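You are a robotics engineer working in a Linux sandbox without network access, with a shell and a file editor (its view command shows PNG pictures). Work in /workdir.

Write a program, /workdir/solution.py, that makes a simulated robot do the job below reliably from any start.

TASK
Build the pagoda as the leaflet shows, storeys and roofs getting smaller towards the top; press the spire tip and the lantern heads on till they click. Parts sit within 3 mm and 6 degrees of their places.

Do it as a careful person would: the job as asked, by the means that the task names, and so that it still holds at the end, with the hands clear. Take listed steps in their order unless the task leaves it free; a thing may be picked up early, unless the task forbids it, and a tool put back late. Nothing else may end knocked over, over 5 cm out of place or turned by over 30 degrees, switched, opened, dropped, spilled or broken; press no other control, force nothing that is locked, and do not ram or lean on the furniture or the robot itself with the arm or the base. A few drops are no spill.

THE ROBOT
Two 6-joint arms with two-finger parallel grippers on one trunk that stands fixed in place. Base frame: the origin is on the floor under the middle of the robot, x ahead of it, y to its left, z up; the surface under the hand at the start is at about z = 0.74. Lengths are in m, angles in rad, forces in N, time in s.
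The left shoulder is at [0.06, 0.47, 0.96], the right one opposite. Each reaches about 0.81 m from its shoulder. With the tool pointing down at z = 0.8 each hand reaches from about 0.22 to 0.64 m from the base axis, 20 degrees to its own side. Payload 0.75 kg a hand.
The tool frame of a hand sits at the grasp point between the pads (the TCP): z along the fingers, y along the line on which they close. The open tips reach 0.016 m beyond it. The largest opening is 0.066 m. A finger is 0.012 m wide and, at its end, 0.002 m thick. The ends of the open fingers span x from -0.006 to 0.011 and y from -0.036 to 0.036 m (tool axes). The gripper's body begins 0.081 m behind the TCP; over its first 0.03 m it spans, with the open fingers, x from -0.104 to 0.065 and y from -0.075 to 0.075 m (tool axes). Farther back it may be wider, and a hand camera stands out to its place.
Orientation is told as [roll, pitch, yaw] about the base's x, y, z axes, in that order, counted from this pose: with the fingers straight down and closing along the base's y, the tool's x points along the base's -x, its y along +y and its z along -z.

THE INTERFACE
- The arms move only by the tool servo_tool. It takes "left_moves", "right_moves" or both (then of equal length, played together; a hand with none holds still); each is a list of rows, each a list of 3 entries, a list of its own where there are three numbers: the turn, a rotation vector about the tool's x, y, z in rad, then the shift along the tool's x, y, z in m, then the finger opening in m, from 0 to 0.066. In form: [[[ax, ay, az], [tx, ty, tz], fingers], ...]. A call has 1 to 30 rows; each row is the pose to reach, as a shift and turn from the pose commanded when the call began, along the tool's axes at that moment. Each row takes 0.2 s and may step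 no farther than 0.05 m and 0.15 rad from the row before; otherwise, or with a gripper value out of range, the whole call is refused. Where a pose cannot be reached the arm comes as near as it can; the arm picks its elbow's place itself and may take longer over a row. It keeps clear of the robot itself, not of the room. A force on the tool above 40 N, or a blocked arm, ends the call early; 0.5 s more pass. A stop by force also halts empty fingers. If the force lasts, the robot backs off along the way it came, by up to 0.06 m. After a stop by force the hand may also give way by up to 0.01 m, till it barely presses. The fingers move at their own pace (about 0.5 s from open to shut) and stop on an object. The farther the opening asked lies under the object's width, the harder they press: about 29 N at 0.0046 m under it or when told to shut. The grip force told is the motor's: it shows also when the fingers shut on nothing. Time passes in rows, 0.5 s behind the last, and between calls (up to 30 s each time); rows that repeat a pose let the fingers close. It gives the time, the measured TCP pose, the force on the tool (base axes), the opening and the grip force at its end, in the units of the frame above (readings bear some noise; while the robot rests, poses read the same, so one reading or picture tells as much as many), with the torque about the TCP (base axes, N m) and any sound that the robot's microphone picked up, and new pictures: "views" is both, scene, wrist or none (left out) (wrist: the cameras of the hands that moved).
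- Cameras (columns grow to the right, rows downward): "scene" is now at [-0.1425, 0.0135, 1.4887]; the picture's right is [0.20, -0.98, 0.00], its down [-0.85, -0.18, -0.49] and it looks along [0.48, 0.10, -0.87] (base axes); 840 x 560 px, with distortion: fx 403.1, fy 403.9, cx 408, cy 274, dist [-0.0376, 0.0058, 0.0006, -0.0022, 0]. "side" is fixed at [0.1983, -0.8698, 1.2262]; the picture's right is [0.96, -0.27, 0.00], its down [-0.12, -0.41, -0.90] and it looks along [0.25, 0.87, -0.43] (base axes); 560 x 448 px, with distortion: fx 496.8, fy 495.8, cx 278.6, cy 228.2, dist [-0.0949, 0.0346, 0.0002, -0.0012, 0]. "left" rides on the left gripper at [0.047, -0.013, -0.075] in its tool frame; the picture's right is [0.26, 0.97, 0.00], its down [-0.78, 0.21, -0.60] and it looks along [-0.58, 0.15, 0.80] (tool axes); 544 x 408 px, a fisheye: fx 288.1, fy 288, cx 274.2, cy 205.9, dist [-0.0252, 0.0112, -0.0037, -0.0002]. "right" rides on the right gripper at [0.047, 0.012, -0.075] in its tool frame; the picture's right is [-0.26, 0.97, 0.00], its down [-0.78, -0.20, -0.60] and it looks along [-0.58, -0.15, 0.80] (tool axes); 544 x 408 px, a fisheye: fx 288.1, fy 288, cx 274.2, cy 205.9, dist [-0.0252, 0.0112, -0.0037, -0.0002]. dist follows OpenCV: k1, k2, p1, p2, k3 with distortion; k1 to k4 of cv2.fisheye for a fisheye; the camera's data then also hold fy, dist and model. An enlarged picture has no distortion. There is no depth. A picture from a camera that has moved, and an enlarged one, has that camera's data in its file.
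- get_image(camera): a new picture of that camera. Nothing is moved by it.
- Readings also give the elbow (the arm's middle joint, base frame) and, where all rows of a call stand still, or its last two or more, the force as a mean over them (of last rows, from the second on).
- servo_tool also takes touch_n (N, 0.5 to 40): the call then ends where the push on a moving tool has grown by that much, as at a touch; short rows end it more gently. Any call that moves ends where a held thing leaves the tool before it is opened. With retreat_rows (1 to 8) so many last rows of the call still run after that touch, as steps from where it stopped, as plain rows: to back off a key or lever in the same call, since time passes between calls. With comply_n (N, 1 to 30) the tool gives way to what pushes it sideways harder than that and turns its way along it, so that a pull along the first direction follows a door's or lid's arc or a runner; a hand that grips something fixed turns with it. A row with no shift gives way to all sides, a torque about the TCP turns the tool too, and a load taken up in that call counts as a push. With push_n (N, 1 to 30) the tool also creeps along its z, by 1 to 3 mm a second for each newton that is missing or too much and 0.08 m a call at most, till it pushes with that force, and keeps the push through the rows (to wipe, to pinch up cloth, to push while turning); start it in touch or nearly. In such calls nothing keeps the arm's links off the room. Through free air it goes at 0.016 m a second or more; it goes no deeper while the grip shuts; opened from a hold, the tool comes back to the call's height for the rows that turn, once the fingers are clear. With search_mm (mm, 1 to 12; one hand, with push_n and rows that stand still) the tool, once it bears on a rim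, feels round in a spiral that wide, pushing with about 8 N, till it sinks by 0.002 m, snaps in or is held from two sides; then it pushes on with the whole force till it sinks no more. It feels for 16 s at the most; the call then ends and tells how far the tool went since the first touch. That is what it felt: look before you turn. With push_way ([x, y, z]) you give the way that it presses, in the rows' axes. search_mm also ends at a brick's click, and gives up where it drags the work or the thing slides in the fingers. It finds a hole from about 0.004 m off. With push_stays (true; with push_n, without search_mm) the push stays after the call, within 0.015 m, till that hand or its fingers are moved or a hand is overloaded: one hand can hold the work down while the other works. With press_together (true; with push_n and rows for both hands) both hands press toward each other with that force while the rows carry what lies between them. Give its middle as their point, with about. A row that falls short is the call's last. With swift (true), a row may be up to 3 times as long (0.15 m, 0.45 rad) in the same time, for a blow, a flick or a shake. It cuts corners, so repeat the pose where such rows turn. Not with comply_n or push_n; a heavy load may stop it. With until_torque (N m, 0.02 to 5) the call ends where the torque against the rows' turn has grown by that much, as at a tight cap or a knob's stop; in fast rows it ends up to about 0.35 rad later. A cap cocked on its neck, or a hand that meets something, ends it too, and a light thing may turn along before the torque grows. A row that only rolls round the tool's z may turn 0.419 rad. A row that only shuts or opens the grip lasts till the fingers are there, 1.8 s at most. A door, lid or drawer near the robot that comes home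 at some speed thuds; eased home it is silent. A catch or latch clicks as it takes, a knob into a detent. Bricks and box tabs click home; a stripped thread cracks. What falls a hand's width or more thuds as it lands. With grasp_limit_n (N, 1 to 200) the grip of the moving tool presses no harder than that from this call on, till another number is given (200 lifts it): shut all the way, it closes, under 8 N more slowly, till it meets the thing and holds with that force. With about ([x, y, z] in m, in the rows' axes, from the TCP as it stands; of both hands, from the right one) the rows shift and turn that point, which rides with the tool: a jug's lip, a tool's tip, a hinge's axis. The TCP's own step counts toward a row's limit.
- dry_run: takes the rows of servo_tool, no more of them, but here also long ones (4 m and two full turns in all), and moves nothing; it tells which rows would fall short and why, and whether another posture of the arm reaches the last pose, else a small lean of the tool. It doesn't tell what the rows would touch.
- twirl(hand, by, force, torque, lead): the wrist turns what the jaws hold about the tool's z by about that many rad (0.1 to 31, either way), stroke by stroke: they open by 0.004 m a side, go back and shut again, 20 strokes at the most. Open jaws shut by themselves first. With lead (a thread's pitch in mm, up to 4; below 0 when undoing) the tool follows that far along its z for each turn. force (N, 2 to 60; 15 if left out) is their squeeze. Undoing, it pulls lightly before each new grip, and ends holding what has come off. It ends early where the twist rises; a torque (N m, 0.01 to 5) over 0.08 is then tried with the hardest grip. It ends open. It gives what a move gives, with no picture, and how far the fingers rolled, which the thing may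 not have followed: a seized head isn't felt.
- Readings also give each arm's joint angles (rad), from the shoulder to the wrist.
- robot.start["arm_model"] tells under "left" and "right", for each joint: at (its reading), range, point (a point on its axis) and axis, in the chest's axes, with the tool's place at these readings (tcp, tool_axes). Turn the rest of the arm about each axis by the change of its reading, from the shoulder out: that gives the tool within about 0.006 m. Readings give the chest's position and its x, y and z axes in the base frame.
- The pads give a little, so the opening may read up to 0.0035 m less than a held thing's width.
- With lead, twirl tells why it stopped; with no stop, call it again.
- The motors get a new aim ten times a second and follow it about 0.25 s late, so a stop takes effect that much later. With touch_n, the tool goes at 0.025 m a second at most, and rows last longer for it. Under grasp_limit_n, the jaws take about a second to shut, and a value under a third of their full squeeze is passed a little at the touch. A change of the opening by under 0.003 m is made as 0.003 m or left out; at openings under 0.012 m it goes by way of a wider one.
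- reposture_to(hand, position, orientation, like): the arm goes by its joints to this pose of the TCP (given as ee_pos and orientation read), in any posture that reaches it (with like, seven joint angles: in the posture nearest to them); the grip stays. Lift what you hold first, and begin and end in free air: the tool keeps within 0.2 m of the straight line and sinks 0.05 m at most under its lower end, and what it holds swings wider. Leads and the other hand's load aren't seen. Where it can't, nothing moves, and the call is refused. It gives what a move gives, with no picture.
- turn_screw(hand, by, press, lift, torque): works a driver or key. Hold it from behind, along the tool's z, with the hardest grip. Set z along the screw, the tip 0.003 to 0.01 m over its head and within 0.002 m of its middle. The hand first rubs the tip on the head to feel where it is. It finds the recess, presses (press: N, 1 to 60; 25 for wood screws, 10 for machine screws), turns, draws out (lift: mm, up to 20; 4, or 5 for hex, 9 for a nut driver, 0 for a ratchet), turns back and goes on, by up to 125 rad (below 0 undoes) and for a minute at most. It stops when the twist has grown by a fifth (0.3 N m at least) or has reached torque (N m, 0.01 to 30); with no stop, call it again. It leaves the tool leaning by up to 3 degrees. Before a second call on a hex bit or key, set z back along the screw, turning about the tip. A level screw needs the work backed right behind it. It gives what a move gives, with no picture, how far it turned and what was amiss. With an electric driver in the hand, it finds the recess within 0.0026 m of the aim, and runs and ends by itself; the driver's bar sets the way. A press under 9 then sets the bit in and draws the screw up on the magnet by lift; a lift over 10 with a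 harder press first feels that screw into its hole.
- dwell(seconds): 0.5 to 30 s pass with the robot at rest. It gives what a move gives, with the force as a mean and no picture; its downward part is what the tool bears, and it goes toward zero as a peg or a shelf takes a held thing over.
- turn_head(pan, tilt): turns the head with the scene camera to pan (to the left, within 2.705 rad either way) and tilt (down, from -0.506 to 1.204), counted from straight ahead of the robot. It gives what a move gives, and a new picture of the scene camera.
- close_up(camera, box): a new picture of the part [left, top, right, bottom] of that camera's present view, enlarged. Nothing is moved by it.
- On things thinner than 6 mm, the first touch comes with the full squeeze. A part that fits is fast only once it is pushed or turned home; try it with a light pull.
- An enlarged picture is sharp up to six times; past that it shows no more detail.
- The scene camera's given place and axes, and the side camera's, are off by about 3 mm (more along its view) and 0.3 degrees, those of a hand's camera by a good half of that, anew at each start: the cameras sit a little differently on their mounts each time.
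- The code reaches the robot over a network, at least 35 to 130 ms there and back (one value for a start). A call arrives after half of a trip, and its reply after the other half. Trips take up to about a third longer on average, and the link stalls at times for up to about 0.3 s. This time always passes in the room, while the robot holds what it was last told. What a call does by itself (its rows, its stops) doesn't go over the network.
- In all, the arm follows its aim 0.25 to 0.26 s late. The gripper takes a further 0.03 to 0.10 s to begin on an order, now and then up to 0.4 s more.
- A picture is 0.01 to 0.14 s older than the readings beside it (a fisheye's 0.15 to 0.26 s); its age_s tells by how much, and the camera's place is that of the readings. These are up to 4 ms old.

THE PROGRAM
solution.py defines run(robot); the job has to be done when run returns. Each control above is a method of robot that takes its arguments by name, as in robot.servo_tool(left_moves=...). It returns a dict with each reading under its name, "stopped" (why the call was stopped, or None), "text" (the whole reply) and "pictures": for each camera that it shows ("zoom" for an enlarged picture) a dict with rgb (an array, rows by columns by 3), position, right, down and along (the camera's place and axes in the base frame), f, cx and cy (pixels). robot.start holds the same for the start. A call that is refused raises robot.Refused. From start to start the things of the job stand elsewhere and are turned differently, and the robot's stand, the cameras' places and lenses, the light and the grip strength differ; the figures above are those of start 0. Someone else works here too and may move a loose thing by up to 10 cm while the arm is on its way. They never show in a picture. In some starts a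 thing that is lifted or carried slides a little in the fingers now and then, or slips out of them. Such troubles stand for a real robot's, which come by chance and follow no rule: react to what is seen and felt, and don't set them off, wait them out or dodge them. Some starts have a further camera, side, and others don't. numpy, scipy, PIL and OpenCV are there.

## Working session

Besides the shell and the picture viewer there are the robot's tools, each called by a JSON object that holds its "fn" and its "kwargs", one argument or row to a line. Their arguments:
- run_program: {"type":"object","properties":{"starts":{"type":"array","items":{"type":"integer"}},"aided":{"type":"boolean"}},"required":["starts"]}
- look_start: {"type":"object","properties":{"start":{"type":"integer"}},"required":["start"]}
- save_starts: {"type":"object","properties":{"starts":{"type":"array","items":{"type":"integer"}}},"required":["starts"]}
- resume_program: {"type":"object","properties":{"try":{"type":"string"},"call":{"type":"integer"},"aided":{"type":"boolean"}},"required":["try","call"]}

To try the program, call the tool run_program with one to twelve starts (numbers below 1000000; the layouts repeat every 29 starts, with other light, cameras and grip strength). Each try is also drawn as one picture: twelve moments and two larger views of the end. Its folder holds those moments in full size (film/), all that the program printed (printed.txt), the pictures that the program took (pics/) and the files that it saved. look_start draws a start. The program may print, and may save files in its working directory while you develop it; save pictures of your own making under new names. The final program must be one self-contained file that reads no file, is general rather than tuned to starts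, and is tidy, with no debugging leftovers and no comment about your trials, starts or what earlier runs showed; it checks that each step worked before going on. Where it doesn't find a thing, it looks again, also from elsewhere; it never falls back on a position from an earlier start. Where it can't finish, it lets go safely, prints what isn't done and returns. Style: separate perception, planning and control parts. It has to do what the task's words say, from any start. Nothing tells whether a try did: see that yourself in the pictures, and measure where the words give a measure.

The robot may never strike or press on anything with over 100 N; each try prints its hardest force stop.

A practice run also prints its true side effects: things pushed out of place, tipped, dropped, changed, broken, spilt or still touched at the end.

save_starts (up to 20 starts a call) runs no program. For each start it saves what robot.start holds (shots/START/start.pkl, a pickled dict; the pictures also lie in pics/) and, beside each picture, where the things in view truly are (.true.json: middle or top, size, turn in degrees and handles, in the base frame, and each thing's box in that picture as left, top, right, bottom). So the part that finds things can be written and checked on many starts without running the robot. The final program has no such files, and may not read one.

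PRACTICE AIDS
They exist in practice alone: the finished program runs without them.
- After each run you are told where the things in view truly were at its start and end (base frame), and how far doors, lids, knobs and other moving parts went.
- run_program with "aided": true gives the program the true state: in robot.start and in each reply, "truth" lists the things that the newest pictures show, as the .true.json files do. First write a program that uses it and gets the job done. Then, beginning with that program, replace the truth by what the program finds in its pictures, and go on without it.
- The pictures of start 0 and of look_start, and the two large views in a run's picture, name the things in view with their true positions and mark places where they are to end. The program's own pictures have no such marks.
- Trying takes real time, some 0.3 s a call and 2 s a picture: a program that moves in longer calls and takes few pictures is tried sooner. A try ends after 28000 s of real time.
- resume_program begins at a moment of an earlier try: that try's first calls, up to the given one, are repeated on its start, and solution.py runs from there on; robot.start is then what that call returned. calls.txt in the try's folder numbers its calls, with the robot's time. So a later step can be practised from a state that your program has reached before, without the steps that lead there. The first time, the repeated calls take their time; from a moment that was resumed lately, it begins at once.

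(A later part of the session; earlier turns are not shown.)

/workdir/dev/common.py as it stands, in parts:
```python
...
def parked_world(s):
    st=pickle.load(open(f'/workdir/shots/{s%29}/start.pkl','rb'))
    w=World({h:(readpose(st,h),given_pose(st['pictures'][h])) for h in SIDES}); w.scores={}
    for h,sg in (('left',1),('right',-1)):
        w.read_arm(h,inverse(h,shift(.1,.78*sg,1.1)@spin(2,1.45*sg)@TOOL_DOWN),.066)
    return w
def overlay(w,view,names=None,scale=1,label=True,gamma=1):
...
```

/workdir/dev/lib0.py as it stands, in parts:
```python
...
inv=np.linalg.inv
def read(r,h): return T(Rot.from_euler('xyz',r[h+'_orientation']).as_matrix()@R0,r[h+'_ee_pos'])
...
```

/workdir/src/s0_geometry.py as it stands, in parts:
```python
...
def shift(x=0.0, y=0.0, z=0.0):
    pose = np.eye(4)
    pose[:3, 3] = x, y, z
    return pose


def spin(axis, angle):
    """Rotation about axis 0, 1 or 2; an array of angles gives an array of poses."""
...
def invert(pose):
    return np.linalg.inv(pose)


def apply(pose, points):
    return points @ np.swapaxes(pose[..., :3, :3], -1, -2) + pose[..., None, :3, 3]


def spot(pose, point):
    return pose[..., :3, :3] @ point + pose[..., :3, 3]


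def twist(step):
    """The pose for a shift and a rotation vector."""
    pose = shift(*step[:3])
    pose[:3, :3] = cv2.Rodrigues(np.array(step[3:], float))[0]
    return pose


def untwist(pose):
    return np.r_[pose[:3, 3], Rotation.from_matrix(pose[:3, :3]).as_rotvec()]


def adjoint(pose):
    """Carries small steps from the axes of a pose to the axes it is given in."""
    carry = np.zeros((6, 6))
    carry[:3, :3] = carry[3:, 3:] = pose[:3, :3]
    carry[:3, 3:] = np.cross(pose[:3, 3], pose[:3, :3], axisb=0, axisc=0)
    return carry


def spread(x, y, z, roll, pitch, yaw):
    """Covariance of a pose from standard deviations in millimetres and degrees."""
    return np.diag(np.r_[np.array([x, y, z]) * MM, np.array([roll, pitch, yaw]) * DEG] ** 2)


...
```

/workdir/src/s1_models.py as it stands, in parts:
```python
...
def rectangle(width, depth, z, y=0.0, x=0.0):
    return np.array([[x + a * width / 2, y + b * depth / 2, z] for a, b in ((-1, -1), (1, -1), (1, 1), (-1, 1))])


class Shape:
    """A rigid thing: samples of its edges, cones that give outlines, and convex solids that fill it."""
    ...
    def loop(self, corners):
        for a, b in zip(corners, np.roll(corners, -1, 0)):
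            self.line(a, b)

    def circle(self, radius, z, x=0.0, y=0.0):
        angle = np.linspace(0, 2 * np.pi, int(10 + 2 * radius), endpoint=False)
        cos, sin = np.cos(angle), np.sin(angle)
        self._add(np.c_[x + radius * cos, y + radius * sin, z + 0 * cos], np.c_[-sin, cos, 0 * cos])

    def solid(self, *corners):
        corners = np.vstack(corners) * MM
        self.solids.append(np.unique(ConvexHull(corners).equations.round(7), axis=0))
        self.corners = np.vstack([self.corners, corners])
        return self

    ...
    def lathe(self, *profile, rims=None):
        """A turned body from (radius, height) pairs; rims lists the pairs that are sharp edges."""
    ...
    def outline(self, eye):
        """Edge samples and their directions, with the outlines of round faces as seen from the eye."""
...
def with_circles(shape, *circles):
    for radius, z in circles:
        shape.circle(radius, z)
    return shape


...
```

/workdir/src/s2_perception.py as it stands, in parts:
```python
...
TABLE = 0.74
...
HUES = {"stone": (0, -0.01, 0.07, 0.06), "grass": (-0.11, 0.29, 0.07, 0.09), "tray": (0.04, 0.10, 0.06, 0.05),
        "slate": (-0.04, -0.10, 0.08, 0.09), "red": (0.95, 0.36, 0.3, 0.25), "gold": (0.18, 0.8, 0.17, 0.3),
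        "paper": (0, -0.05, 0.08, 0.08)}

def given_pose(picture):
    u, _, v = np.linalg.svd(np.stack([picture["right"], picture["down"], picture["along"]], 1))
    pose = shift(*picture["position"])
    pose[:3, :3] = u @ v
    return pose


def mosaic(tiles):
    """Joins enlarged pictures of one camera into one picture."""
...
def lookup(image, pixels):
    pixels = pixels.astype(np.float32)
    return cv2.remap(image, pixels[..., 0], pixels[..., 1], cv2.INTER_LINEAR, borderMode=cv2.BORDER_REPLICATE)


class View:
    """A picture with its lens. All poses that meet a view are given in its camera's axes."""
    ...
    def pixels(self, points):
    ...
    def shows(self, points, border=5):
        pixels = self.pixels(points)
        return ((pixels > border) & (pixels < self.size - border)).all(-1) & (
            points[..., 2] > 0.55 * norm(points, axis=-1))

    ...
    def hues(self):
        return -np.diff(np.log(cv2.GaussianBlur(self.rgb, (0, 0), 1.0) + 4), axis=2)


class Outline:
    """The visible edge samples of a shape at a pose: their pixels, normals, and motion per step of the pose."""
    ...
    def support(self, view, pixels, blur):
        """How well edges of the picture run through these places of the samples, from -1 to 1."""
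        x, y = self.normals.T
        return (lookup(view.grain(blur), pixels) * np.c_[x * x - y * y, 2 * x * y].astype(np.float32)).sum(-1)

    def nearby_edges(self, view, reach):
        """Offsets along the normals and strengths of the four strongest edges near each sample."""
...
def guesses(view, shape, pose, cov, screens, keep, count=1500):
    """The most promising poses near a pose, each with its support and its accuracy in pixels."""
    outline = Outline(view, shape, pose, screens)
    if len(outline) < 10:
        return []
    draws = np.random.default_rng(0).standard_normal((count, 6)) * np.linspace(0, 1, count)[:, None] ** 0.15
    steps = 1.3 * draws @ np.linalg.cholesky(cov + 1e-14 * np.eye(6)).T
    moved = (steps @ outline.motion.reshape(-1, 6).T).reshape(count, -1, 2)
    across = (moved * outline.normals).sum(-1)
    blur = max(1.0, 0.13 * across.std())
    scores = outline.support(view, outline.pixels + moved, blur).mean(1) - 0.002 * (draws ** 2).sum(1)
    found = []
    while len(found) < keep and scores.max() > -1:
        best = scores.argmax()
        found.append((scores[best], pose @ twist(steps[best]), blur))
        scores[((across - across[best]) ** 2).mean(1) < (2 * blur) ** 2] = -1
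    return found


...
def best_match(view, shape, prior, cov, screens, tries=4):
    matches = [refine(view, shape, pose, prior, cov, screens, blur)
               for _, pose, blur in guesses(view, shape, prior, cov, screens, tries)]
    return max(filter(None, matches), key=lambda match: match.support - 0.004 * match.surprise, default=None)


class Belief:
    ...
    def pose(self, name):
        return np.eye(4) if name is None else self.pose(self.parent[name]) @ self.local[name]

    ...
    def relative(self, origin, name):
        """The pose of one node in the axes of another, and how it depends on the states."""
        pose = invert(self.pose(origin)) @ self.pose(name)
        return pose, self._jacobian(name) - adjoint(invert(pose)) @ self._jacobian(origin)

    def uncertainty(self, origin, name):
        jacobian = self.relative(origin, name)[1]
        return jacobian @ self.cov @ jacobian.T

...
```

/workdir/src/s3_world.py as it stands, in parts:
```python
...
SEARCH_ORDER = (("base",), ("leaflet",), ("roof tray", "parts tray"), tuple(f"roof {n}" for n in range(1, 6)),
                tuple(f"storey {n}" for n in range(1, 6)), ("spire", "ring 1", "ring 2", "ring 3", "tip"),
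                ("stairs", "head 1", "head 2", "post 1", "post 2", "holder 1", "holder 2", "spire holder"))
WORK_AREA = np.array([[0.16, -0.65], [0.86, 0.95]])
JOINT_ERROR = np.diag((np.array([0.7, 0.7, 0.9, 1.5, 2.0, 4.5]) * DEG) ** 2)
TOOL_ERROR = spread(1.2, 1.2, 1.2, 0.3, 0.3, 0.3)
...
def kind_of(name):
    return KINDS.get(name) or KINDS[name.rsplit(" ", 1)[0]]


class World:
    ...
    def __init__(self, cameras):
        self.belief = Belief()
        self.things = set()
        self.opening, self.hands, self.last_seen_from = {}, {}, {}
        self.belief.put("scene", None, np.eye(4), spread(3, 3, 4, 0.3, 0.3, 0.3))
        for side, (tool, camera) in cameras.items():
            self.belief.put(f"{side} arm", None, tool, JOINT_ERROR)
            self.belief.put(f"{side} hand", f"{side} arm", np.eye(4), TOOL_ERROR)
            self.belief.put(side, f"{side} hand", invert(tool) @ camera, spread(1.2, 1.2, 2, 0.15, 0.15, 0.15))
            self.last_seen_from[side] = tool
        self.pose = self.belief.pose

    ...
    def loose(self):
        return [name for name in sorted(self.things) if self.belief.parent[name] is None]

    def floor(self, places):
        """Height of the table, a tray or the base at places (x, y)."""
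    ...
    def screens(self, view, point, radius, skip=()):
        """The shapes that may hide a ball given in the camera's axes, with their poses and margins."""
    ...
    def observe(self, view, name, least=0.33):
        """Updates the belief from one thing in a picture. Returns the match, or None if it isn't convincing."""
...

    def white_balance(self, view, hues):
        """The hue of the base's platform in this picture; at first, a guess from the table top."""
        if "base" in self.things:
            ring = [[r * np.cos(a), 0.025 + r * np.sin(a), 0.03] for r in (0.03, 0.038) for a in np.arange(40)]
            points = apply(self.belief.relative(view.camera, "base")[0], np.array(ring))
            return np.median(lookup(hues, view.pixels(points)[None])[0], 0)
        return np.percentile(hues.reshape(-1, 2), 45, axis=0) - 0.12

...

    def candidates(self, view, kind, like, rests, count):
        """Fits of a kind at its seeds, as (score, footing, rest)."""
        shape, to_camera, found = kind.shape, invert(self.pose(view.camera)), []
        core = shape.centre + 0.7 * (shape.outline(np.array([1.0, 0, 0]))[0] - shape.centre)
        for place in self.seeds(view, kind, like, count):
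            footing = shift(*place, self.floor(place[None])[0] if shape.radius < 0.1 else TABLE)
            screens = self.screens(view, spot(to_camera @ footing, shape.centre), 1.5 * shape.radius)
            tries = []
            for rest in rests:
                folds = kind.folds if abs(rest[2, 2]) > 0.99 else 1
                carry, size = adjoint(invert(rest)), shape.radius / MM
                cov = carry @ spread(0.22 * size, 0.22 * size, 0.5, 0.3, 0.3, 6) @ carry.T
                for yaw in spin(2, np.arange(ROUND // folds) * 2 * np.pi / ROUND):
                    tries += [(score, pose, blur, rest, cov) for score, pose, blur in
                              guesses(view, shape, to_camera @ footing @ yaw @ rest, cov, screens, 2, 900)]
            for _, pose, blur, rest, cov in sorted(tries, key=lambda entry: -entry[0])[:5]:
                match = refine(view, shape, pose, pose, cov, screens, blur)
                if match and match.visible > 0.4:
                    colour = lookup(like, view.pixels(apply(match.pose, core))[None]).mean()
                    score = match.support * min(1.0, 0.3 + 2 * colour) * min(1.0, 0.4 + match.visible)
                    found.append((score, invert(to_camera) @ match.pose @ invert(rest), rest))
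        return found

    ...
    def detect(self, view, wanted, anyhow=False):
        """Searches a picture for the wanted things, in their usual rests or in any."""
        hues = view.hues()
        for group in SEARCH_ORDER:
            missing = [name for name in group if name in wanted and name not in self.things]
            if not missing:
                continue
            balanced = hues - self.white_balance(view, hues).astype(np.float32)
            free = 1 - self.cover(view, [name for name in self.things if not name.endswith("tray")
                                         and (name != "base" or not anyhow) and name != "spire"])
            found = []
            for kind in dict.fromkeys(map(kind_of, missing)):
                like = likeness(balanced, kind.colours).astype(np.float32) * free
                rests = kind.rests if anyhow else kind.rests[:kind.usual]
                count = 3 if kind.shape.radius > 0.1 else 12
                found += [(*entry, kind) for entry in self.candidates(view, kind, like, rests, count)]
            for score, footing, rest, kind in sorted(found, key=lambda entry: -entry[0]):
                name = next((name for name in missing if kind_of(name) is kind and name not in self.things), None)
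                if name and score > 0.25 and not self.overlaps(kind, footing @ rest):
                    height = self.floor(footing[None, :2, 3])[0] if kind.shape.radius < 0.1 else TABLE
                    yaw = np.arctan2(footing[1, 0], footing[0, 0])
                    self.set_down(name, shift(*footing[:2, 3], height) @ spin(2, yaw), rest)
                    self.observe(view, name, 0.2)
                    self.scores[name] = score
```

View /workdir/pics/d28.png

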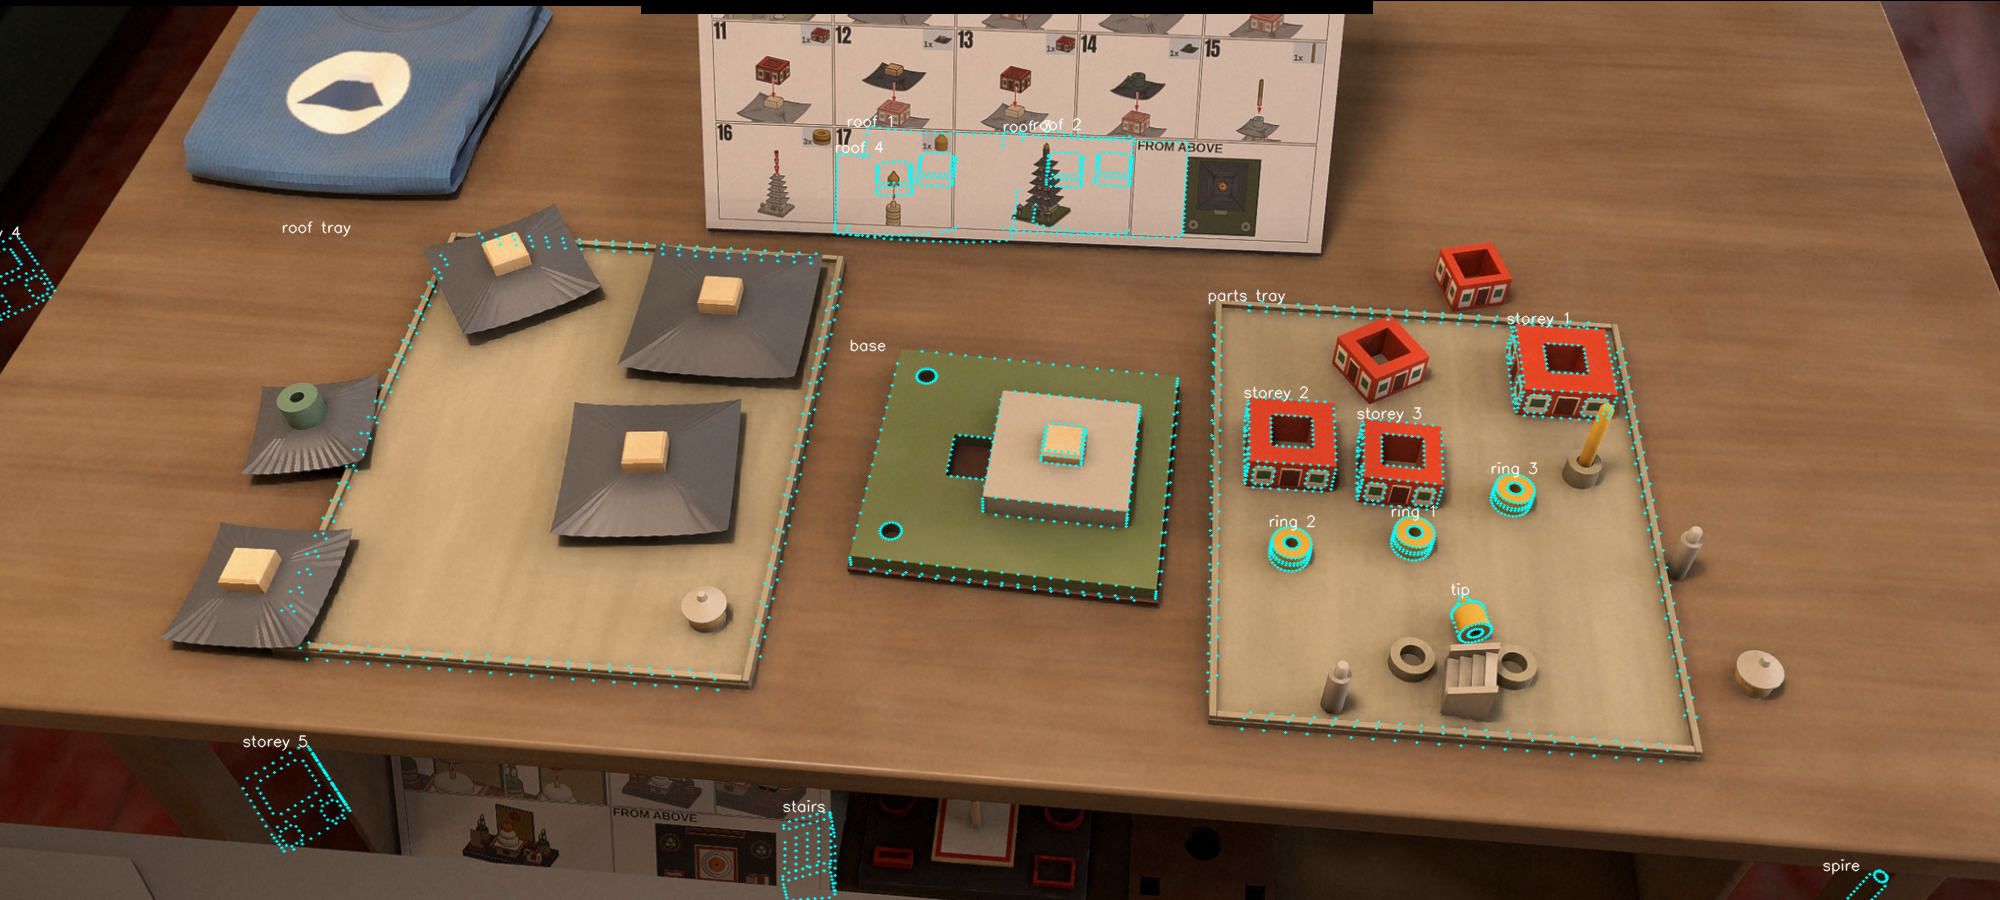

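```bash
cd /workdir/dev; cat > t2.py <<'E'
from common import *
ims=[]
for s in (1,3,5,8,9,12,14,24,26,28):
    d=pickle.load(open(f'../runs/010_start{s}/survey.pkl','rb')); w=parked_world(s); t0=time.time()
    w.belief.local['scene']=given_pose(d['scene'])
    v=View('scene',mosaic(d['tiles'])); 
    w.detect(v,['base']); v2=View('scene',d['scene']); w.detect(v2,['leaflet'])
    M=w.pose('leaflet') if 'leaflet' in w.things else np.eye(4)
    h=v2.hues(); wb=w.white_balance(v2,h); b=w.pose('base')[:3,3]
    P=np.array([[b[0]-.125,b[1]+y,.74] for y in np.linspace(-.05,.05,11)]); px=v2.pixels(apply(invert(w.pose('scene')),P))[None]
    print(s,w.scores,M[:3,3],np.degrees(np.arctan2(M[1,0],M[0,0])),b,np.median(lookup(h,px)[0],0)-wb,np.median(lookup(v2.rgb,px)[0],0))
    ims.append(cv2.resize(overlay(w,v2),(630,420),interpolation=cv2.INTER_AREA))
cv2.imwrite('../pics/x.png',np.vstack([np.hstack(ims[i:i+3]) for i in (0,3,7)])[:,:,::-1])
E
python t2.py
```

```text
1 {'base': np.float32(0.8988286), 'leaflet': np.float32(0.92912364)} [0.855 0.048 0.74 ] -175.9398716060666 [0.419 0.074 0.74 ] [0.179 0.17 ] [164.344 116.     77.   ]Traceback (most recent call last):
  File "/workdir/dev/t2.py", line 9, in <module>
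    h=v2.hues(); wb=w.white_balance(v2,h); b=w.pose('base')[:3,3]
                                             ~~~~~~^^^^^^^^
  File "/workdir/src/s2_perception.py", line 212, in pose
    return np.eye(4) if name is None else self.pose(self.parent[name]) @ self.local[name]
                                                    ~~~~~~~~~~~^^^^^^
KeyError: 'base'
```

View /workdir/pics/x.png

```text
The path /workdir/pics/x.png does not exist. Please provide a valid path.
```

```bash
cd /workdir/dev; cat > t2.py <<'E'
from common import *
ims=[]
for s in (1,3,5,8,9,12,14,24,26,28):
    d=pickle.load(open(f'../runs/010_start{s}/survey.pkl','rb'))
    v=View('scene',d['scene']); C=invert(given_pose(d['scene']))
    g=np.stack(np.meshgrid(np.arange(.1,1.3,.005),np.arange(-1,1.3,.005)),-1); P=apply(C,np.c_[g.reshape(-1,2),np.full(g.size//2,.74)])
    px=v.pixels(P).reshape(g.shape); sh=v.shows(P).reshape(g.shape[:2])
    rgb=lookup(v.rgb,px)*sh[...,None]; h=lookup(v.hues(),px)
    H,ex,ey=np.histogram2d(*h[sh&(rgb.mean(-1)>50)].T,bins=100,range=[[-.5,1.5]]*2); H=cv2.GaussianBlur(H,(0,0),1); i,j=np.unravel_index(H.argmax(),H.shape)
    m=np.array([ex[i],ey[j]])+.01
    t=[t for t in d['truth'] if t['name']=='pagoda base'][0]; B=shift(*t['centre'][:2],.74)@spin(2,t['yaw']*DEG)
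    ring=np.array([[r*np.cos(a),.025+r*np.sin(a),.03] for r in (.03,.038) for a in np.arange(40)])
    wb=np.median(lookup(v.hues(),v.pixels(apply(C@B,ring))[None])[0],0)
    wood=(norm(h-m,axis=-1)<.09)&sh; br=np.median(rgb.mean(-1)[wood]); wood&=rgb.mean(-1)>.55*br
    print(s,m,wb,m-wb,br)
    im=rgb.copy(); im[wood]=im[wood]*.5+[0,100,0]
    ims.append(im.transpose(1,0,2)[::-1,::-1].astype(np.uint8))
cv2.imwrite('../pics/x.png',np.vstack([np.hstack(ims[i:i+4]) for i in (0,4,6)])[:,:,::-1])
E
python t2.py
```

```text
1 [0.33 0.41] [0.16  0.242] [0.17  0.168] 111.333336
3 [0.15 0.15] [0.181 0.232] [-0.031 -0.082] 156.32292
5 [0.33 0.37] [0.142 0.196] [0.188 0.174] 114.5166
8 [0.33 0.37] [0.057 0.211] [0.273 0.159] 126.55095
9 [0.35 0.41] [0.132 0.233] [0.218 0.177] 119.47136
12 [0.31 0.39] [0.142 0.219] [0.168 0.171] 103.07877
14 [0.31 0.39] [0.132 0.208] [0.178 0.182] 100.35254
24 [0.29 0.37] [0.127 0.205] [0.163 0.165] 109.814125
26 [0.33 0.39] [0.145 0.206] [0.185 0.184] 112.15072
28 [0.33 0.37] [0.155 0.199] [0.175 0.171] 103.035484
```

View /workdir/pics/x.png

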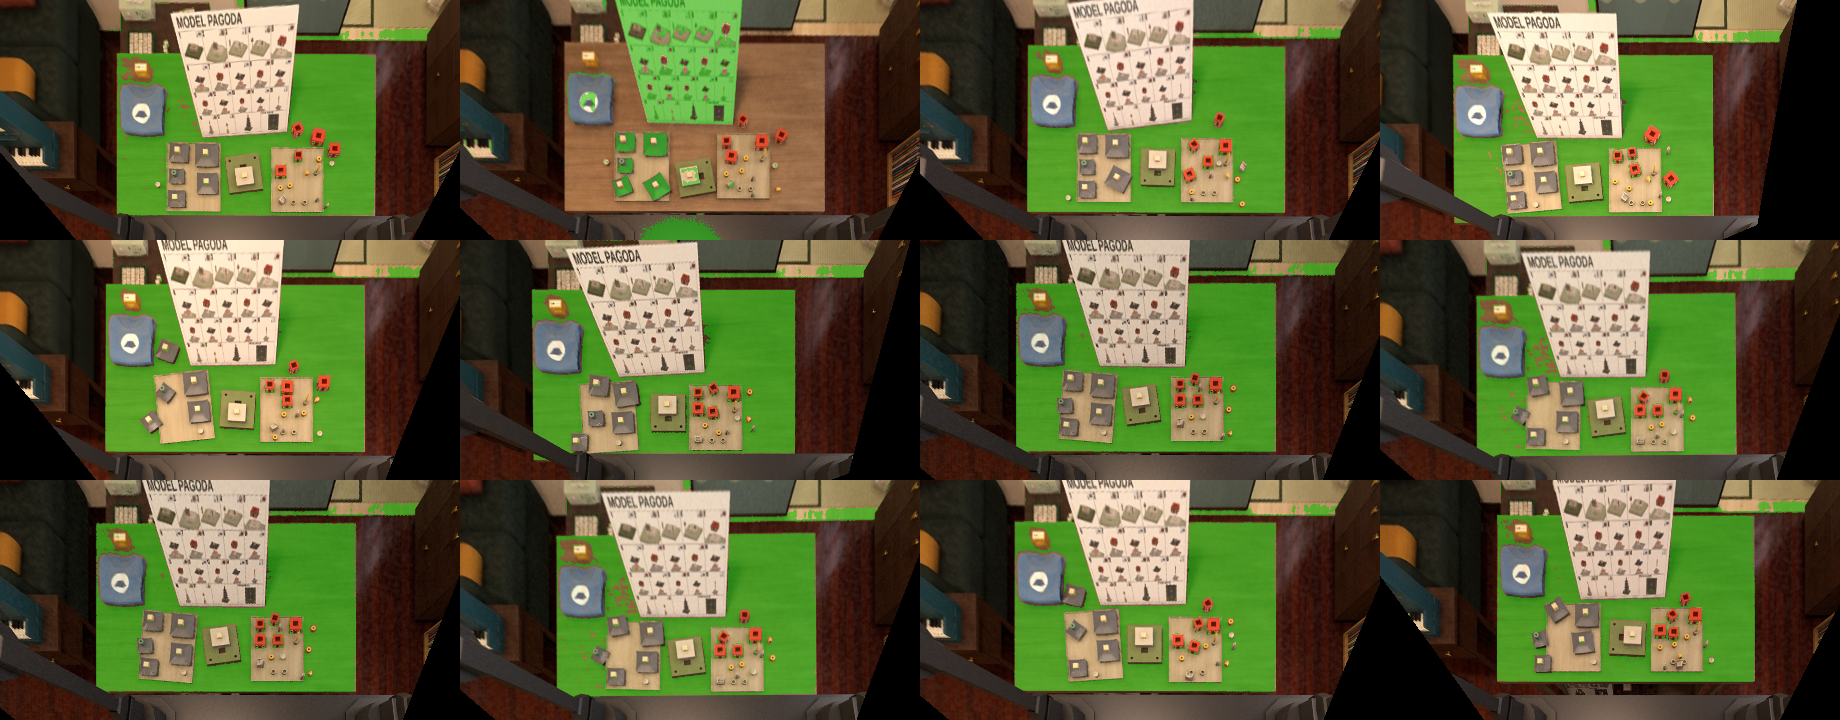

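```bash
cd /workdir; python - <<'E'
import re
p='src/s3_world.py'; s=open(p).read()
s=s.replace('''WORK_AREA = np.array([[0.16, -0.65], [0.86, 0.95]])
''','''WORK_AREA = np.array([[0.15, -0.8], [1.0, 1.1]])
''')
s=s.replace('''        self.things = set()
''','''        self.things, self.table = set(), WORK_AREA
''')
a=s.index('    def white_balance'); b=s.index('    def candidates')
s=s[:a]+'''    def floor_grid(self, view, step, height=0.0):
        """A grid of places over the table, where the picture shows them, and whether it does."""
        places = np.stack(np.meshgrid(*[np.arange(a, b, step) for a, b in self.table.T]), -1)
        points = np.c_[places.reshape(-1, 2), self.floor(places.reshape(-1, 2)) + height]
        seen = apply(invert(self.pose(view.camera)), points).reshape(*places.shape[:2], 3)
        return places, view.pixels(seen), view.shows(seen)

    def find_table(self, view):
        """The table is the largest patch of the colour that prevails in front of the robot."""
        places, pixels, shown = self.floor_grid(view, 0.005)
        hues, light = lookup(view.hues(), pixels), lookup(view.rgb, pixels).mean(-1)
        near = shown & (abs(places - [0.5, 0.15]) < [0.18, 0.55]).all(-1) & (light > 40)
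        samples = hues[near][::20]
        wood = samples[(norm(samples[:, None] - samples, axis=-1) < 0.09).sum(1).argmax()]
        alike = shown & (norm(hues - wood, axis=-1) < 0.11)
        alike &= light > 0.55 * np.median(light[alike])
        labels = cv2.connectedComponents(cv2.morphologyEx(alike.astype(np.uint8), cv2.MORPH_OPEN, np.ones((3, 3))))[1]
        top = labels == np.bincount(labels[labels > 0]).argmax()
        xs, ys = places[0, top.sum(0) > 0.15 * top.sum(0).max(), 0], places[top.sum(1) > 0.15 * top.sum(1).max(), 0, 1]
        self.table = np.array([[xs.min(), ys.min()], [xs.max(), ys.max()]])

    def colour_cast(self, view, hues, free):
        """How the hues of this picture differ from the nominal ones, judged by the bare table and trays."""
        places, pixels, shown = self.floor_grid(view, 0.01)
        shown &= lookup(free, pixels) > 0
        raised = self.floor(places[shown]) > TABLE
        casts = lookup(hues, pixels)[shown] - np.where(raised[:, None], HUES["tray"][:2], HUES["wood"][:2])
        casts = casts[::1 + len(casts) // 600]
        agreeing = norm(casts[:, None] - casts, axis=-1) < 0.07
        return casts[agreeing[agreeing.sum(1).argmax()]].mean(0) if len(casts) else np.zeros(2)

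    def seeds(self, view, kind, like, count):
        """Places on the floor where the picture has a patch of the kind's colour that nothing known explains."""
        radius = kind.shape.radius
        height = spot(kind.rests[0], kind.shape.centre)[2]
        places, pixels, shown = self.floor_grid(view, np.clip(radius / 5, 0.003, 0.02), height)
        if not shown.any():
            return []
        distance = np.median(norm(np.c_[places[shown], np.full(shown.sum(), TABLE)] - self.pose(view.camera)[:3, 3],
                                  axis=1))
        width = 0.3 * radius * view.focal[0] / distance
        shrink = max(1.0, width / 4)
        small = cv2.resize(like, None, fx=1 / shrink, fy=1 / shrink, interpolation=cv2.INTER_AREA)
        score = lookup(cv2.GaussianBlur(small, (0, 0), width / shrink), pixels / shrink) * shown
        places, score, found = places[score > 0.1], score[score > 0.1], []
        while len(score) and len(found) < count:
            found.append(places[score.argmax()])
            apart = norm(places - found[-1], axis=1) > 0.75 * radius
            places, score = places[apart], score[apart]
        return found

'''+s[b:]
s=s.replace('''                folds = kind.folds if abs(rest[2, 2]) > 0.99 else 1
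''','''                folds = kind.folds if abs(rest[2, 2]) > 0.99 else 1
                headings = 1 if kind is KINDS["leaflet"] else ROUND // folds
''').replace("np.arange(ROUND // folds) * 2","np.arange(headings) * 2")
s=s.replace('''            balanced = hues - self.white_balance(view, hues).astype(np.float32)
''','')
s=s.replace('''            found = []
            for kind in dict.fromkeys''','''            balanced, found = hues - self.colour_cast(view, hues, free).astype(np.float32), []
            for kind in dict.fromkeys''')
s=s.replace("score > 0.25 and","score > 0.45 and")
open(p,'w').write(s)
p='src/s2_perception.py'; s=open(p).read()
s=s.replace('''"paper": (0, -0.05, 0.08, 0.08)}''','''"paper": (0, -0.05, 0.08, 0.08), "wood": (0.175, 0.172, 0.06, 0.06)}''')
open(p,'w').write(s)
E
cd dev; cat > t1.py <<'E'
from common import *
ALL=sum(SEARCH_ORDER,())
for s in map(int,sys.argv[1:]):
    d=pickle.load(open(f'../runs/010_start{s}/survey.pkl','rb')); w=parked_world(s); t0=time.time()
    w.belief.local['scene']=given_pose(d['scene'])
    v=View('scene',mosaic(d['tiles'])); v0=View('scene',d['scene'])
    w.find_table(v0); w.detect(v0,['base','leaflet']); w.observe(v,'base'); w.detect(v,ALL)
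    print(s,round(time.time()-t0,1),w.table.ravel(),'missing',[n for n in ALL if n not in w.things],{k:round(float(x),2) for k,x in w.scores.items() if x<.72})
    cv2.imwrite(f'../pics/d{s}.png',overlay(w,v)[:900,200:2200,::-1])
    pickle.dump((w.belief.__dict__,w.things),open(f'w{s}.pkl','wb'))
E
export OMP_NUM_THREADS=1 OPENBLAS_NUM_THREADS=1; python t1.py 1 3 5 8 9 > o1.txt & python t1.py 12 14 24 26 28; wait; cat o1.txt
```

```text
12 21.2 [ 0.23  -0.375  0.995  0.93 ] missing ['roof 5', 'holder 1', 'holder 2', 'spire holder'] {'roof tray': 0.58, 'tip': 0.67, 'spire': 0.58, 'head 2': 0.7, 'post 1': 0.62, 'post 2': 0.61}
14 20.6 [ 0.245 -0.48   0.995  0.815] missing ['holder 1', 'holder 2', 'spire holder'] {'spire': 0.58, 'head 2': 0.67, 'post 1': 0.63, 'post 2': 0.57}
24 21.5 [ 0.22  -0.48   0.995  0.57 ] missing ['storey 5', 'holder 1', 'holder 2', 'spire holder'] {'roof tray': 0.62, 'spire': 0.54, 'head 2': 0.64, 'post 1': 0.62, 'post 2': 0.58}
26 21.1 [ 0.245 -0.48   0.995  0.82 ] missing ['roof 5', 'storey 5', 'holder 1', 'holder 2', 'spire holder'] {'spire': 0.61, 'head 2': 0.68, 'post 1': 0.63, 'post 2': 0.59}
28 21.5 [ 0.29  -0.575  0.995  0.71 ] missing ['roof 5', 'storey 5', 'post 2', 'holder 1', 'holder 2', 'spire holder'] {'roof tray': 0.63, 'roof 4': 0.66, 'spire': 0.58, 'post 1': 0.66, 'head 2': 0.65}
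1 23.0 [ 0.225 -0.58   0.995  0.71 ] missing ['roof 5', 'post 2', 'holder 1', 'holder 2', 'spire holder'] {'spire': 0.62, 'post 1': 0.68}
3 20.5 [ 0.24  -0.52   0.995  0.77 ] missing ['head 2', 'holder 1', 'holder 2', 'spire holder'] {'roof tray': 0.67, 'storey 5': 0.46, 'tip': 0.64, 'spire': 0.51, 'head 1': 0.68, 'post 1': 0.65, 'post 2': 0.49}
5 21.4 [ 0.235 -0.525  0.995  0.76 ] missing ['roof 5', 'storey 5', 'holder 1', 'holder 2', 'spire holder'] {'spire': 0.57, 'tip': 0.53, 'post 1': 0.61, 'post 2': 0.6}
8 21.8 [ 0.215 -0.37   0.995  0.68 ] missing ['holder 1', 'holder 2', 'spire holder'] {'tip': 0.67, 'spire': 0.55, 'post 1': 0.69, 'head 2': 0.67, 'post 2': 0.54}
9 22.4 [ 0.24  -0.525  0.995  0.75 ] missing ['storey 5', 'holder 1', 'holder 2', 'spire holder'] {'tip': 0.7, 'spire': 0.57, 'head 2': 0.67, 'post 1': 0.66, 'post 2': 0.61}
```

```bash
cd /workdir/dev; cat >> common.py <<'E'
def load_survey(s):
    d=pickle.load(open(f'../runs/010_start{s}/survey.pkl','rb')); w=parked_world(s)
    w.belief.__dict__,w.things=pickle.load(open(f'w{s}.pkl','rb'))
    return d,w,View('scene',mosaic(d['tiles']))
def crop(w,v,name=None,point=None,half=50,scale=4,names=None,dots=True):
    p=v.pixels(spot(w.belief.relative(v.camera,name)[0],kind_of(name).shape.centre) if point is None else spot(invert(w.pose(v.camera)),np.array(point)))
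    x,y=(p-half).astype(int); A=np.array([[scale,0,-scale*x+(scale-1)/2],[0,scale,-scale*y+(scale-1)/2]],float)
    im=cv2.warpAffine(v.rgb.clip(0,255).astype(np.uint8),A,(2*half*scale,)*2,flags=cv2.INTER_CUBIC)
    for n in (names or ([name] if name else sorted(w.things))) if dots else ():
        sh=kind_of(n).shape; M=w.belief.relative(v.camera,n)[0]
        o=Outline(v,sh,M,w.screens(v,spot(M,sh.centre),sh.radius,[n]))
        for q in o.pixels@A[:,:2]+A[:,2]: cv2.circle(im,tuple(int(x*16) for x in q),20,(0,255,255),-1,cv2.LINE_AA,4)
    return im
def save(ims,cols,name='x'):
    h=max(i.shape[0] for i in ims); wd=max(i.shape[1] for i in ims)
    ims=[np.pad(i,((0,h-i.shape[0]),(0,wd-i.shape[1]),(0,0))) for i in ims]; ims+=[ims[0]*0]*(-len(ims)%cols)
    cv2.imwrite(f'/workdir/pics/{name}.png',np.vstack([np.hstack(ims[i:i+cols]) for i in range(0,len(ims),cols)])[:,:,::-1])
E
cat > t3.py <<'E'
from common import *
ims=[]
for s in (5,14):
    d,w,v=load_survey(s)
    for n in ('post 1','spire','head 2','tip'): ims.append(crop(w,v,n,half=56))
    T=w.pose('parts tray'); print(T[:3,3],np.arctan2(T[1,0],T[0,0]),w.pose('spire')[:3,3]-T[:3,3])
for s in (5,14):
    d,w,v=load_survey(s); T=w.pose('parts tray')
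    ims.append(crop(w,v,point=T[:3,3]+[-.11,0,.01],half=112,scale=2))
    ims.append(crop(w,v,point=spot(T,np.array([.16,.13,.01])),half=56,names=['parts tray']))
save(ims,4)
E
python t3.py
```

```text
[ 0.44 -0.14  0.74] -0.002919747103642166 [ 0.04  -0.094  0.006]
[ 0.443 -0.087  0.74 ] -0.0011009311840920349 [ 0.041 -0.093  0.006]
```

View /workdir/pics/x.png

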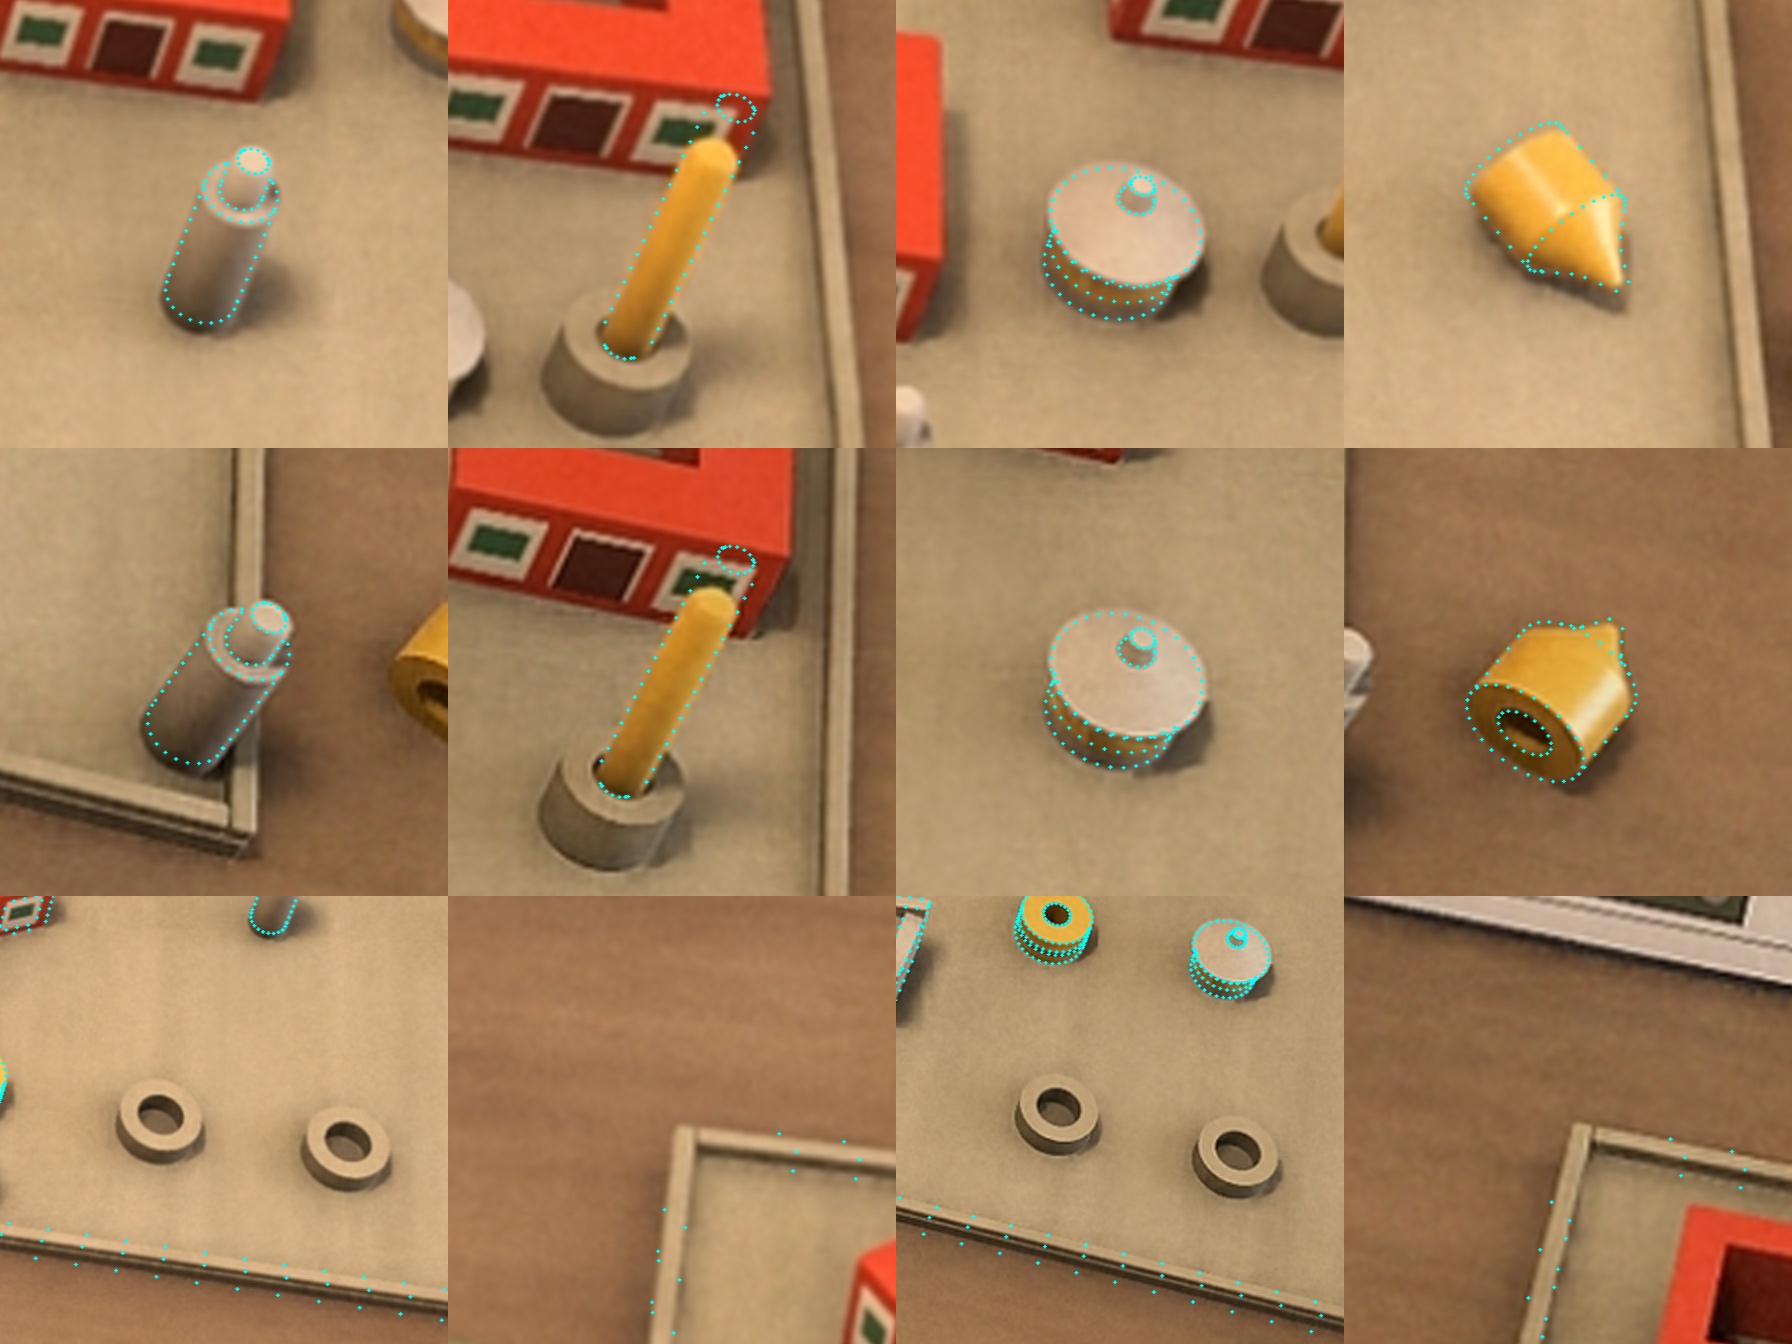

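```bash
cd /workdir/dev; cat > fit.py <<'E'
from common import *
def bundle(build,th,obs,widths=(3,2,1.2,.8,.7,.7,.7),prior=None,names=None,verbose=True):
    """obs: list of [view,pose,cov,screens]; poses are updated"""
    th=np.array(th,float); th0=th.copy(); n=len(th); prior=np.full(n,3.) if prior is None else np.array(prior,float)
    pri=[o[1].copy() for o in obs]
    for wd in widths:
        sh=build(th); shs=[build(th+1e-4*np.eye(n)[k]) for k in range(n)]
        H=np.diag(1/prior**2); g=-(th-th0)/prior**2; back=[]; sup=[]; rms=[]
        for o,p0 in zip(obs,pri):
            v,pose,cov,scr=o; O=Outline(v,sh,pose,scr)
            if len(O)<10: back.append(None); continue
            eye=invert(pose)[:3,3]; P=sh.outline(eye)[0]
            idx=[int(np.flatnonzero((P==p).all(1))[0]) for p in O.points]
            D=np.zeros((len(O),n))
            for k in range(n):
                Q=shs[k].outline(eye)[0]
                if Q.shape==P.shape: D[:,k]=((v.pixels(apply(pose,Q[idx]))-O.pixels)*O.normals).sum(1)/1e-4
            w_=np.maximum(wd,.1*MM*O.scale*wd/.7)
            off,st=O.nearby_edges(v,np.ceil(2.5*w_.max())); b=st**2/(st**2+.06)*np.exp(-(off/w_[:,None])**2/2)
            W=b/(b.sum(1,keepdims=True)+.15)/(w_[:,None])**2; r=(W*off).sum(1); W=W.sum(1)
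            J=np.einsum('ni,nij->nj',O.normals,O.motion); K=np.linalg.inv(cov+1e-14*np.eye(6)); e=untwist(invert(p0)@pose)
            A=np.linalg.inv(J.T@(J*W[:,None])+K); B=J.T@(D*W[:,None]); a=J.T@r-K@e
            H+=D.T@(D*W[:,None])-B.T@A@B; g+=D.T@r-B.T@A@a; back.append((A,B,a)); sup.append(O.support(v,O.pixels[None],1).mean())
        d=np.linalg.solve(H,g)*1.3; th+=d
        for o,bk in zip(obs,back):
            if bk: o[1]=o[1]@twist(1.3*bk[0]@(bk[2]-bk[1]@d/1.3))
    if verbose: print('support',np.round(np.mean(sup),3),' '.join(f'{(names or range(n))[k]}={th[k]:.2f}±{np.linalg.inv(H)[k,k]**.5:.2f}' for k in range(n)))
    return th
def ob(w,v,name,loose=spread(2,2,0,0,0,1),skip=()):
    M=w.belief.relative(v.camera,name)[0]; sh=kind_of(name).shape; A=adjoint(invert(w.pose(name))@shift(*w.pose(name)[:3,3]))
    return [v,M,w.belief.uncertainty(v.camera,name)+A@loose@A.T,w.screens(v,spot(M,sh.centre),sh.radius,[name,*skip])]
E
cat > t4.py <<'E'
from fit import *
S=[load_survey(s) for s in (1,3,5,8,9,12,14,24,26,28)]
def tray(t):
    L,W,h,rim,fl=t[:5]; s=Shape().solid(rectangle(L,W,0),rectangle(L,W,6))
    for inset,z in ((0,0),(0,h),(2*rim,h),(2*rim,fl)): s.loop(rectangle(L-inset,W-inset,z))
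    for sg in (-1,1):
        s.solid(*[rectangle(L,rim,z,y=sg*(W/2-rim/2)) for z in (fl,h)]); s.solid(*[rectangle(rim,W,z,x=sg*(L/2-rim/2)) for z in (fl,h)])
    return s
for nm,t0 in (('roof tray',[338,266,11,4,6]),('parts tray',[318,258,11,4,6])):
    obs=[ob(w,v,nm) for d,w,v in S]
    bundle(tray,t0,obs,widths=(4,3,3,2,2,1.5,1.2,.8,.7,.7,.7),names='L W h rim fl'.split(),prior=[5,5,2,2,.01])
    for (d,w,v),o in zip(S,obs):
        w.belief.local[nm]=w.pose('scene')@o[1]
# holders, relative to the tray
def hold(t): return with_circles(Shape().lathe((t[0],0),(t[0],t[1])),(t[2],t[1]))
for g,t0 in (((-.115,-.03),[12,8,6.7]),((-.115,.03),[12,8,6.7]),((.03,-.09),[10,14,4.9])):
    obs=[]
    for d,w,v in S:
        T=w.pose('parts tray'); 
        if T[0,0]<0: T=T@spin(2,np.pi)
        M=invert(w.pose('scene'))@T@shift(*g,.006); scr=w.screens(v,M[:3,3],.02,['spire'])
        m=best_match(v,hold(t0),M,spread(7,7,.1,.1,.1,.1),scr); obs.append([v,m.pose,spread(2,2,.2,.1,.1,.1),scr,])
        w.T=T
    bundle(hold,t0,obs,names='r h ri'.split())
    print(np.array([(invert(w.T)@w.pose('scene')@o[1])[:2,3]*1e3 for (d,w,v),o in zip(S,obs)]).T.round(1))
def post(t): return Shape().lathe((t[0],0),(t[0],t[1])).lathe((t[2],t[1]),(t[2],t[3]-1.7),(t[2]-.95,t[3]),rims=(0,2))
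def head(t): return with_circles(Shape().lathe((t[0],0),(t[0],t[1]),rims=(0,)),(t[0]+.25,t[2]),(t[0]+.25,t[3])).lathe((t[4],t[1]),(2.85,t[5]),(1.87,t[6]))
def tip(t): return with_circles(Shape().lathe((t[0],0),(t[0],t[1]),(t[2],t[3]),(t[4],t[5]),rims=(0,1)),(t[6],0))
def ring(t): return with_circles(Shape().lathe((t[0],0),(t[0],t[1])),(t[2],0),(t[2],t[1]),(t[0],5),(t[0],7))
for f,t0,pre in ((post,[5.8,29,3.4,37],'post'),(head,[10.1,11.9,5,9.1,12,18.8,22.7],'head'),(tip,[9,15,4,20,.6,27,4.1],'tip'),(ring,[11.3,12,4.33],'ring')):
    bundle(f,t0,[ob(w,v,n) for d,w,v in S for n in w.things if n.startswith(pre)],widths=(2,1.5,1.2,1,.8,.7,.7,.7,.7,.7))
E
python t4.py
```

```text
support 0.885 L=338.42±0.16 W=264.82±0.11 h=5.25±0.08 rim=0.08±0.04 fl=6.00±0.01
support 0.951 L=317.68±0.12 W=254.11±0.06 h=5.98±0.04 rim=-0.04±0.02 fl=6.00±0.01
support 0.881 r=11.94±0.02 h=8.84±0.11 ri=6.74±0.03
[[-114.4 -116.1 -115.9 -114.2 -114.1 -114.4 -114.3 -115.7 -116.  -116.4]
 [ -36.6  -34.3  -34.2  -34.8  -34.3  -34.9  -34.4  -34.4  -34.5  -36.6]]
support 0.852 r=11.94±0.02 h=8.82±0.11 ri=6.73±0.03
[[-114.3 -116.1 -116.  -114.3 -114.2 -114.5 -114.2 -115.8 -116.  -116.3]
 [  18.2   20.8   20.8   20.3   20.8   20.3   20.7   20.6   20.6   18.1]]
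support 0.61 r=10.01±0.03 h=13.88±0.10 ri=4.91±0.04
[[ 30.   29.2  29.3  30.5  31.6  30.3  30.2  29.5  29.2  28.8]
 [-91.4 -89.5 -89.4 -89.8 -89.5 -89.8 -89.6 -89.5 -89.6 -91.5]]
support 0.767 0=6.05±0.02 1=30.50±0.11 2=3.56±0.02 3=39.21±0.11
support 0.765 0=10.84±0.03 1=12.35±0.09 2=4.86±0.09 3=10.22±0.09 4=12.49±0.02 5=18.60±0.11 6=22.68±0.10
support 0.75 0=8.79±0.03 1=13.17±0.07 2=3.41±1.53 3=19.93±1.94 4=0.40±2.20 5=26.84±2.76 6=3.84±0.06
support 0.879 0=11.49±0.01 1=12.38±0.04 2=4.11±0.02
```

```bash
cd /workdir/dev; cat > t5.py <<'E'
from fit import *
S=[load_survey(s) for s in (1,5,12,28)]
def tray(t):
    L,W,h,rim,fl=t[:5]; s=Shape().solid(rectangle(L,W,0),rectangle(L,W,6))
    for inset,z in ((0,0),(0,h),(2*rim,h),(2*rim,fl)): s.loop(rectangle(L-inset,W-inset,z))
    for sg in (-1,1):
        s.solid(*[rectangle(L,rim,z,y=sg*(W/2-rim/2)) for z in (fl,h)]); s.solid(*[rectangle(rim,W,z,x=sg*(L/2-rim/2)) for z in (fl,h)])
    return s
for nm,Ls,Ws in (('roof tray',range(336,345,2),range(264,273,2)),('parts tray',range(316,323,2),range(252,261,2))):
    obs=[ob(w,v,nm) for d,w,v in S]; res=[]
    for L,W,h in itertools.product(Ls,Ws,(9,10.5,12)):
        sh=tray([L,W,h,4,6]); res.append((np.mean([best_match(v,sh,M,C,sc,2).support for v,M,C,sc in obs]),L,W,h))
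    res.sort(reverse=True); print(nm,np.array(res[:5]))
    sh=tray([*res[0][1:],4,6])
    for o in obs: o[1]=best_match(o[0],sh,o[1],o[2],o[3]).pose
    bundle(tray,[*res[0][1:],4,6],obs,widths=(.7,)*6,names='L W h rim fl'.split(),prior=[5,5,2,2,.01])
E
OMP_NUM_THREADS=1 python t5.py
```

```text
roof tray [[  0.857 342.    270.      9.   ]
 [  0.839 340.    270.      9.   ]
 [  0.831 342.    266.      9.   ]
 [  0.828 344.    270.      9.   ]
 [  0.826 338.    270.      9.   ]]
support 0.867 L=340.50±0.23 W=269.12±0.14 h=9.24±0.08 rim=3.41±0.04 fl=6.00±0.01
parts tray [[  0.93  322.    260.      9.   ]
 [  0.929 320.    260.      9.   ]
 [  0.907 320.    260.     10.5  ]
 [  0.906 318.    260.      9.   ]
 [  0.903 316.    260.      9.   ]]
support 0.946 L=321.17±0.20 W=259.53±0.10 h=9.45±0.08 rim=3.43±0.04 fl=6.00±0.01
```

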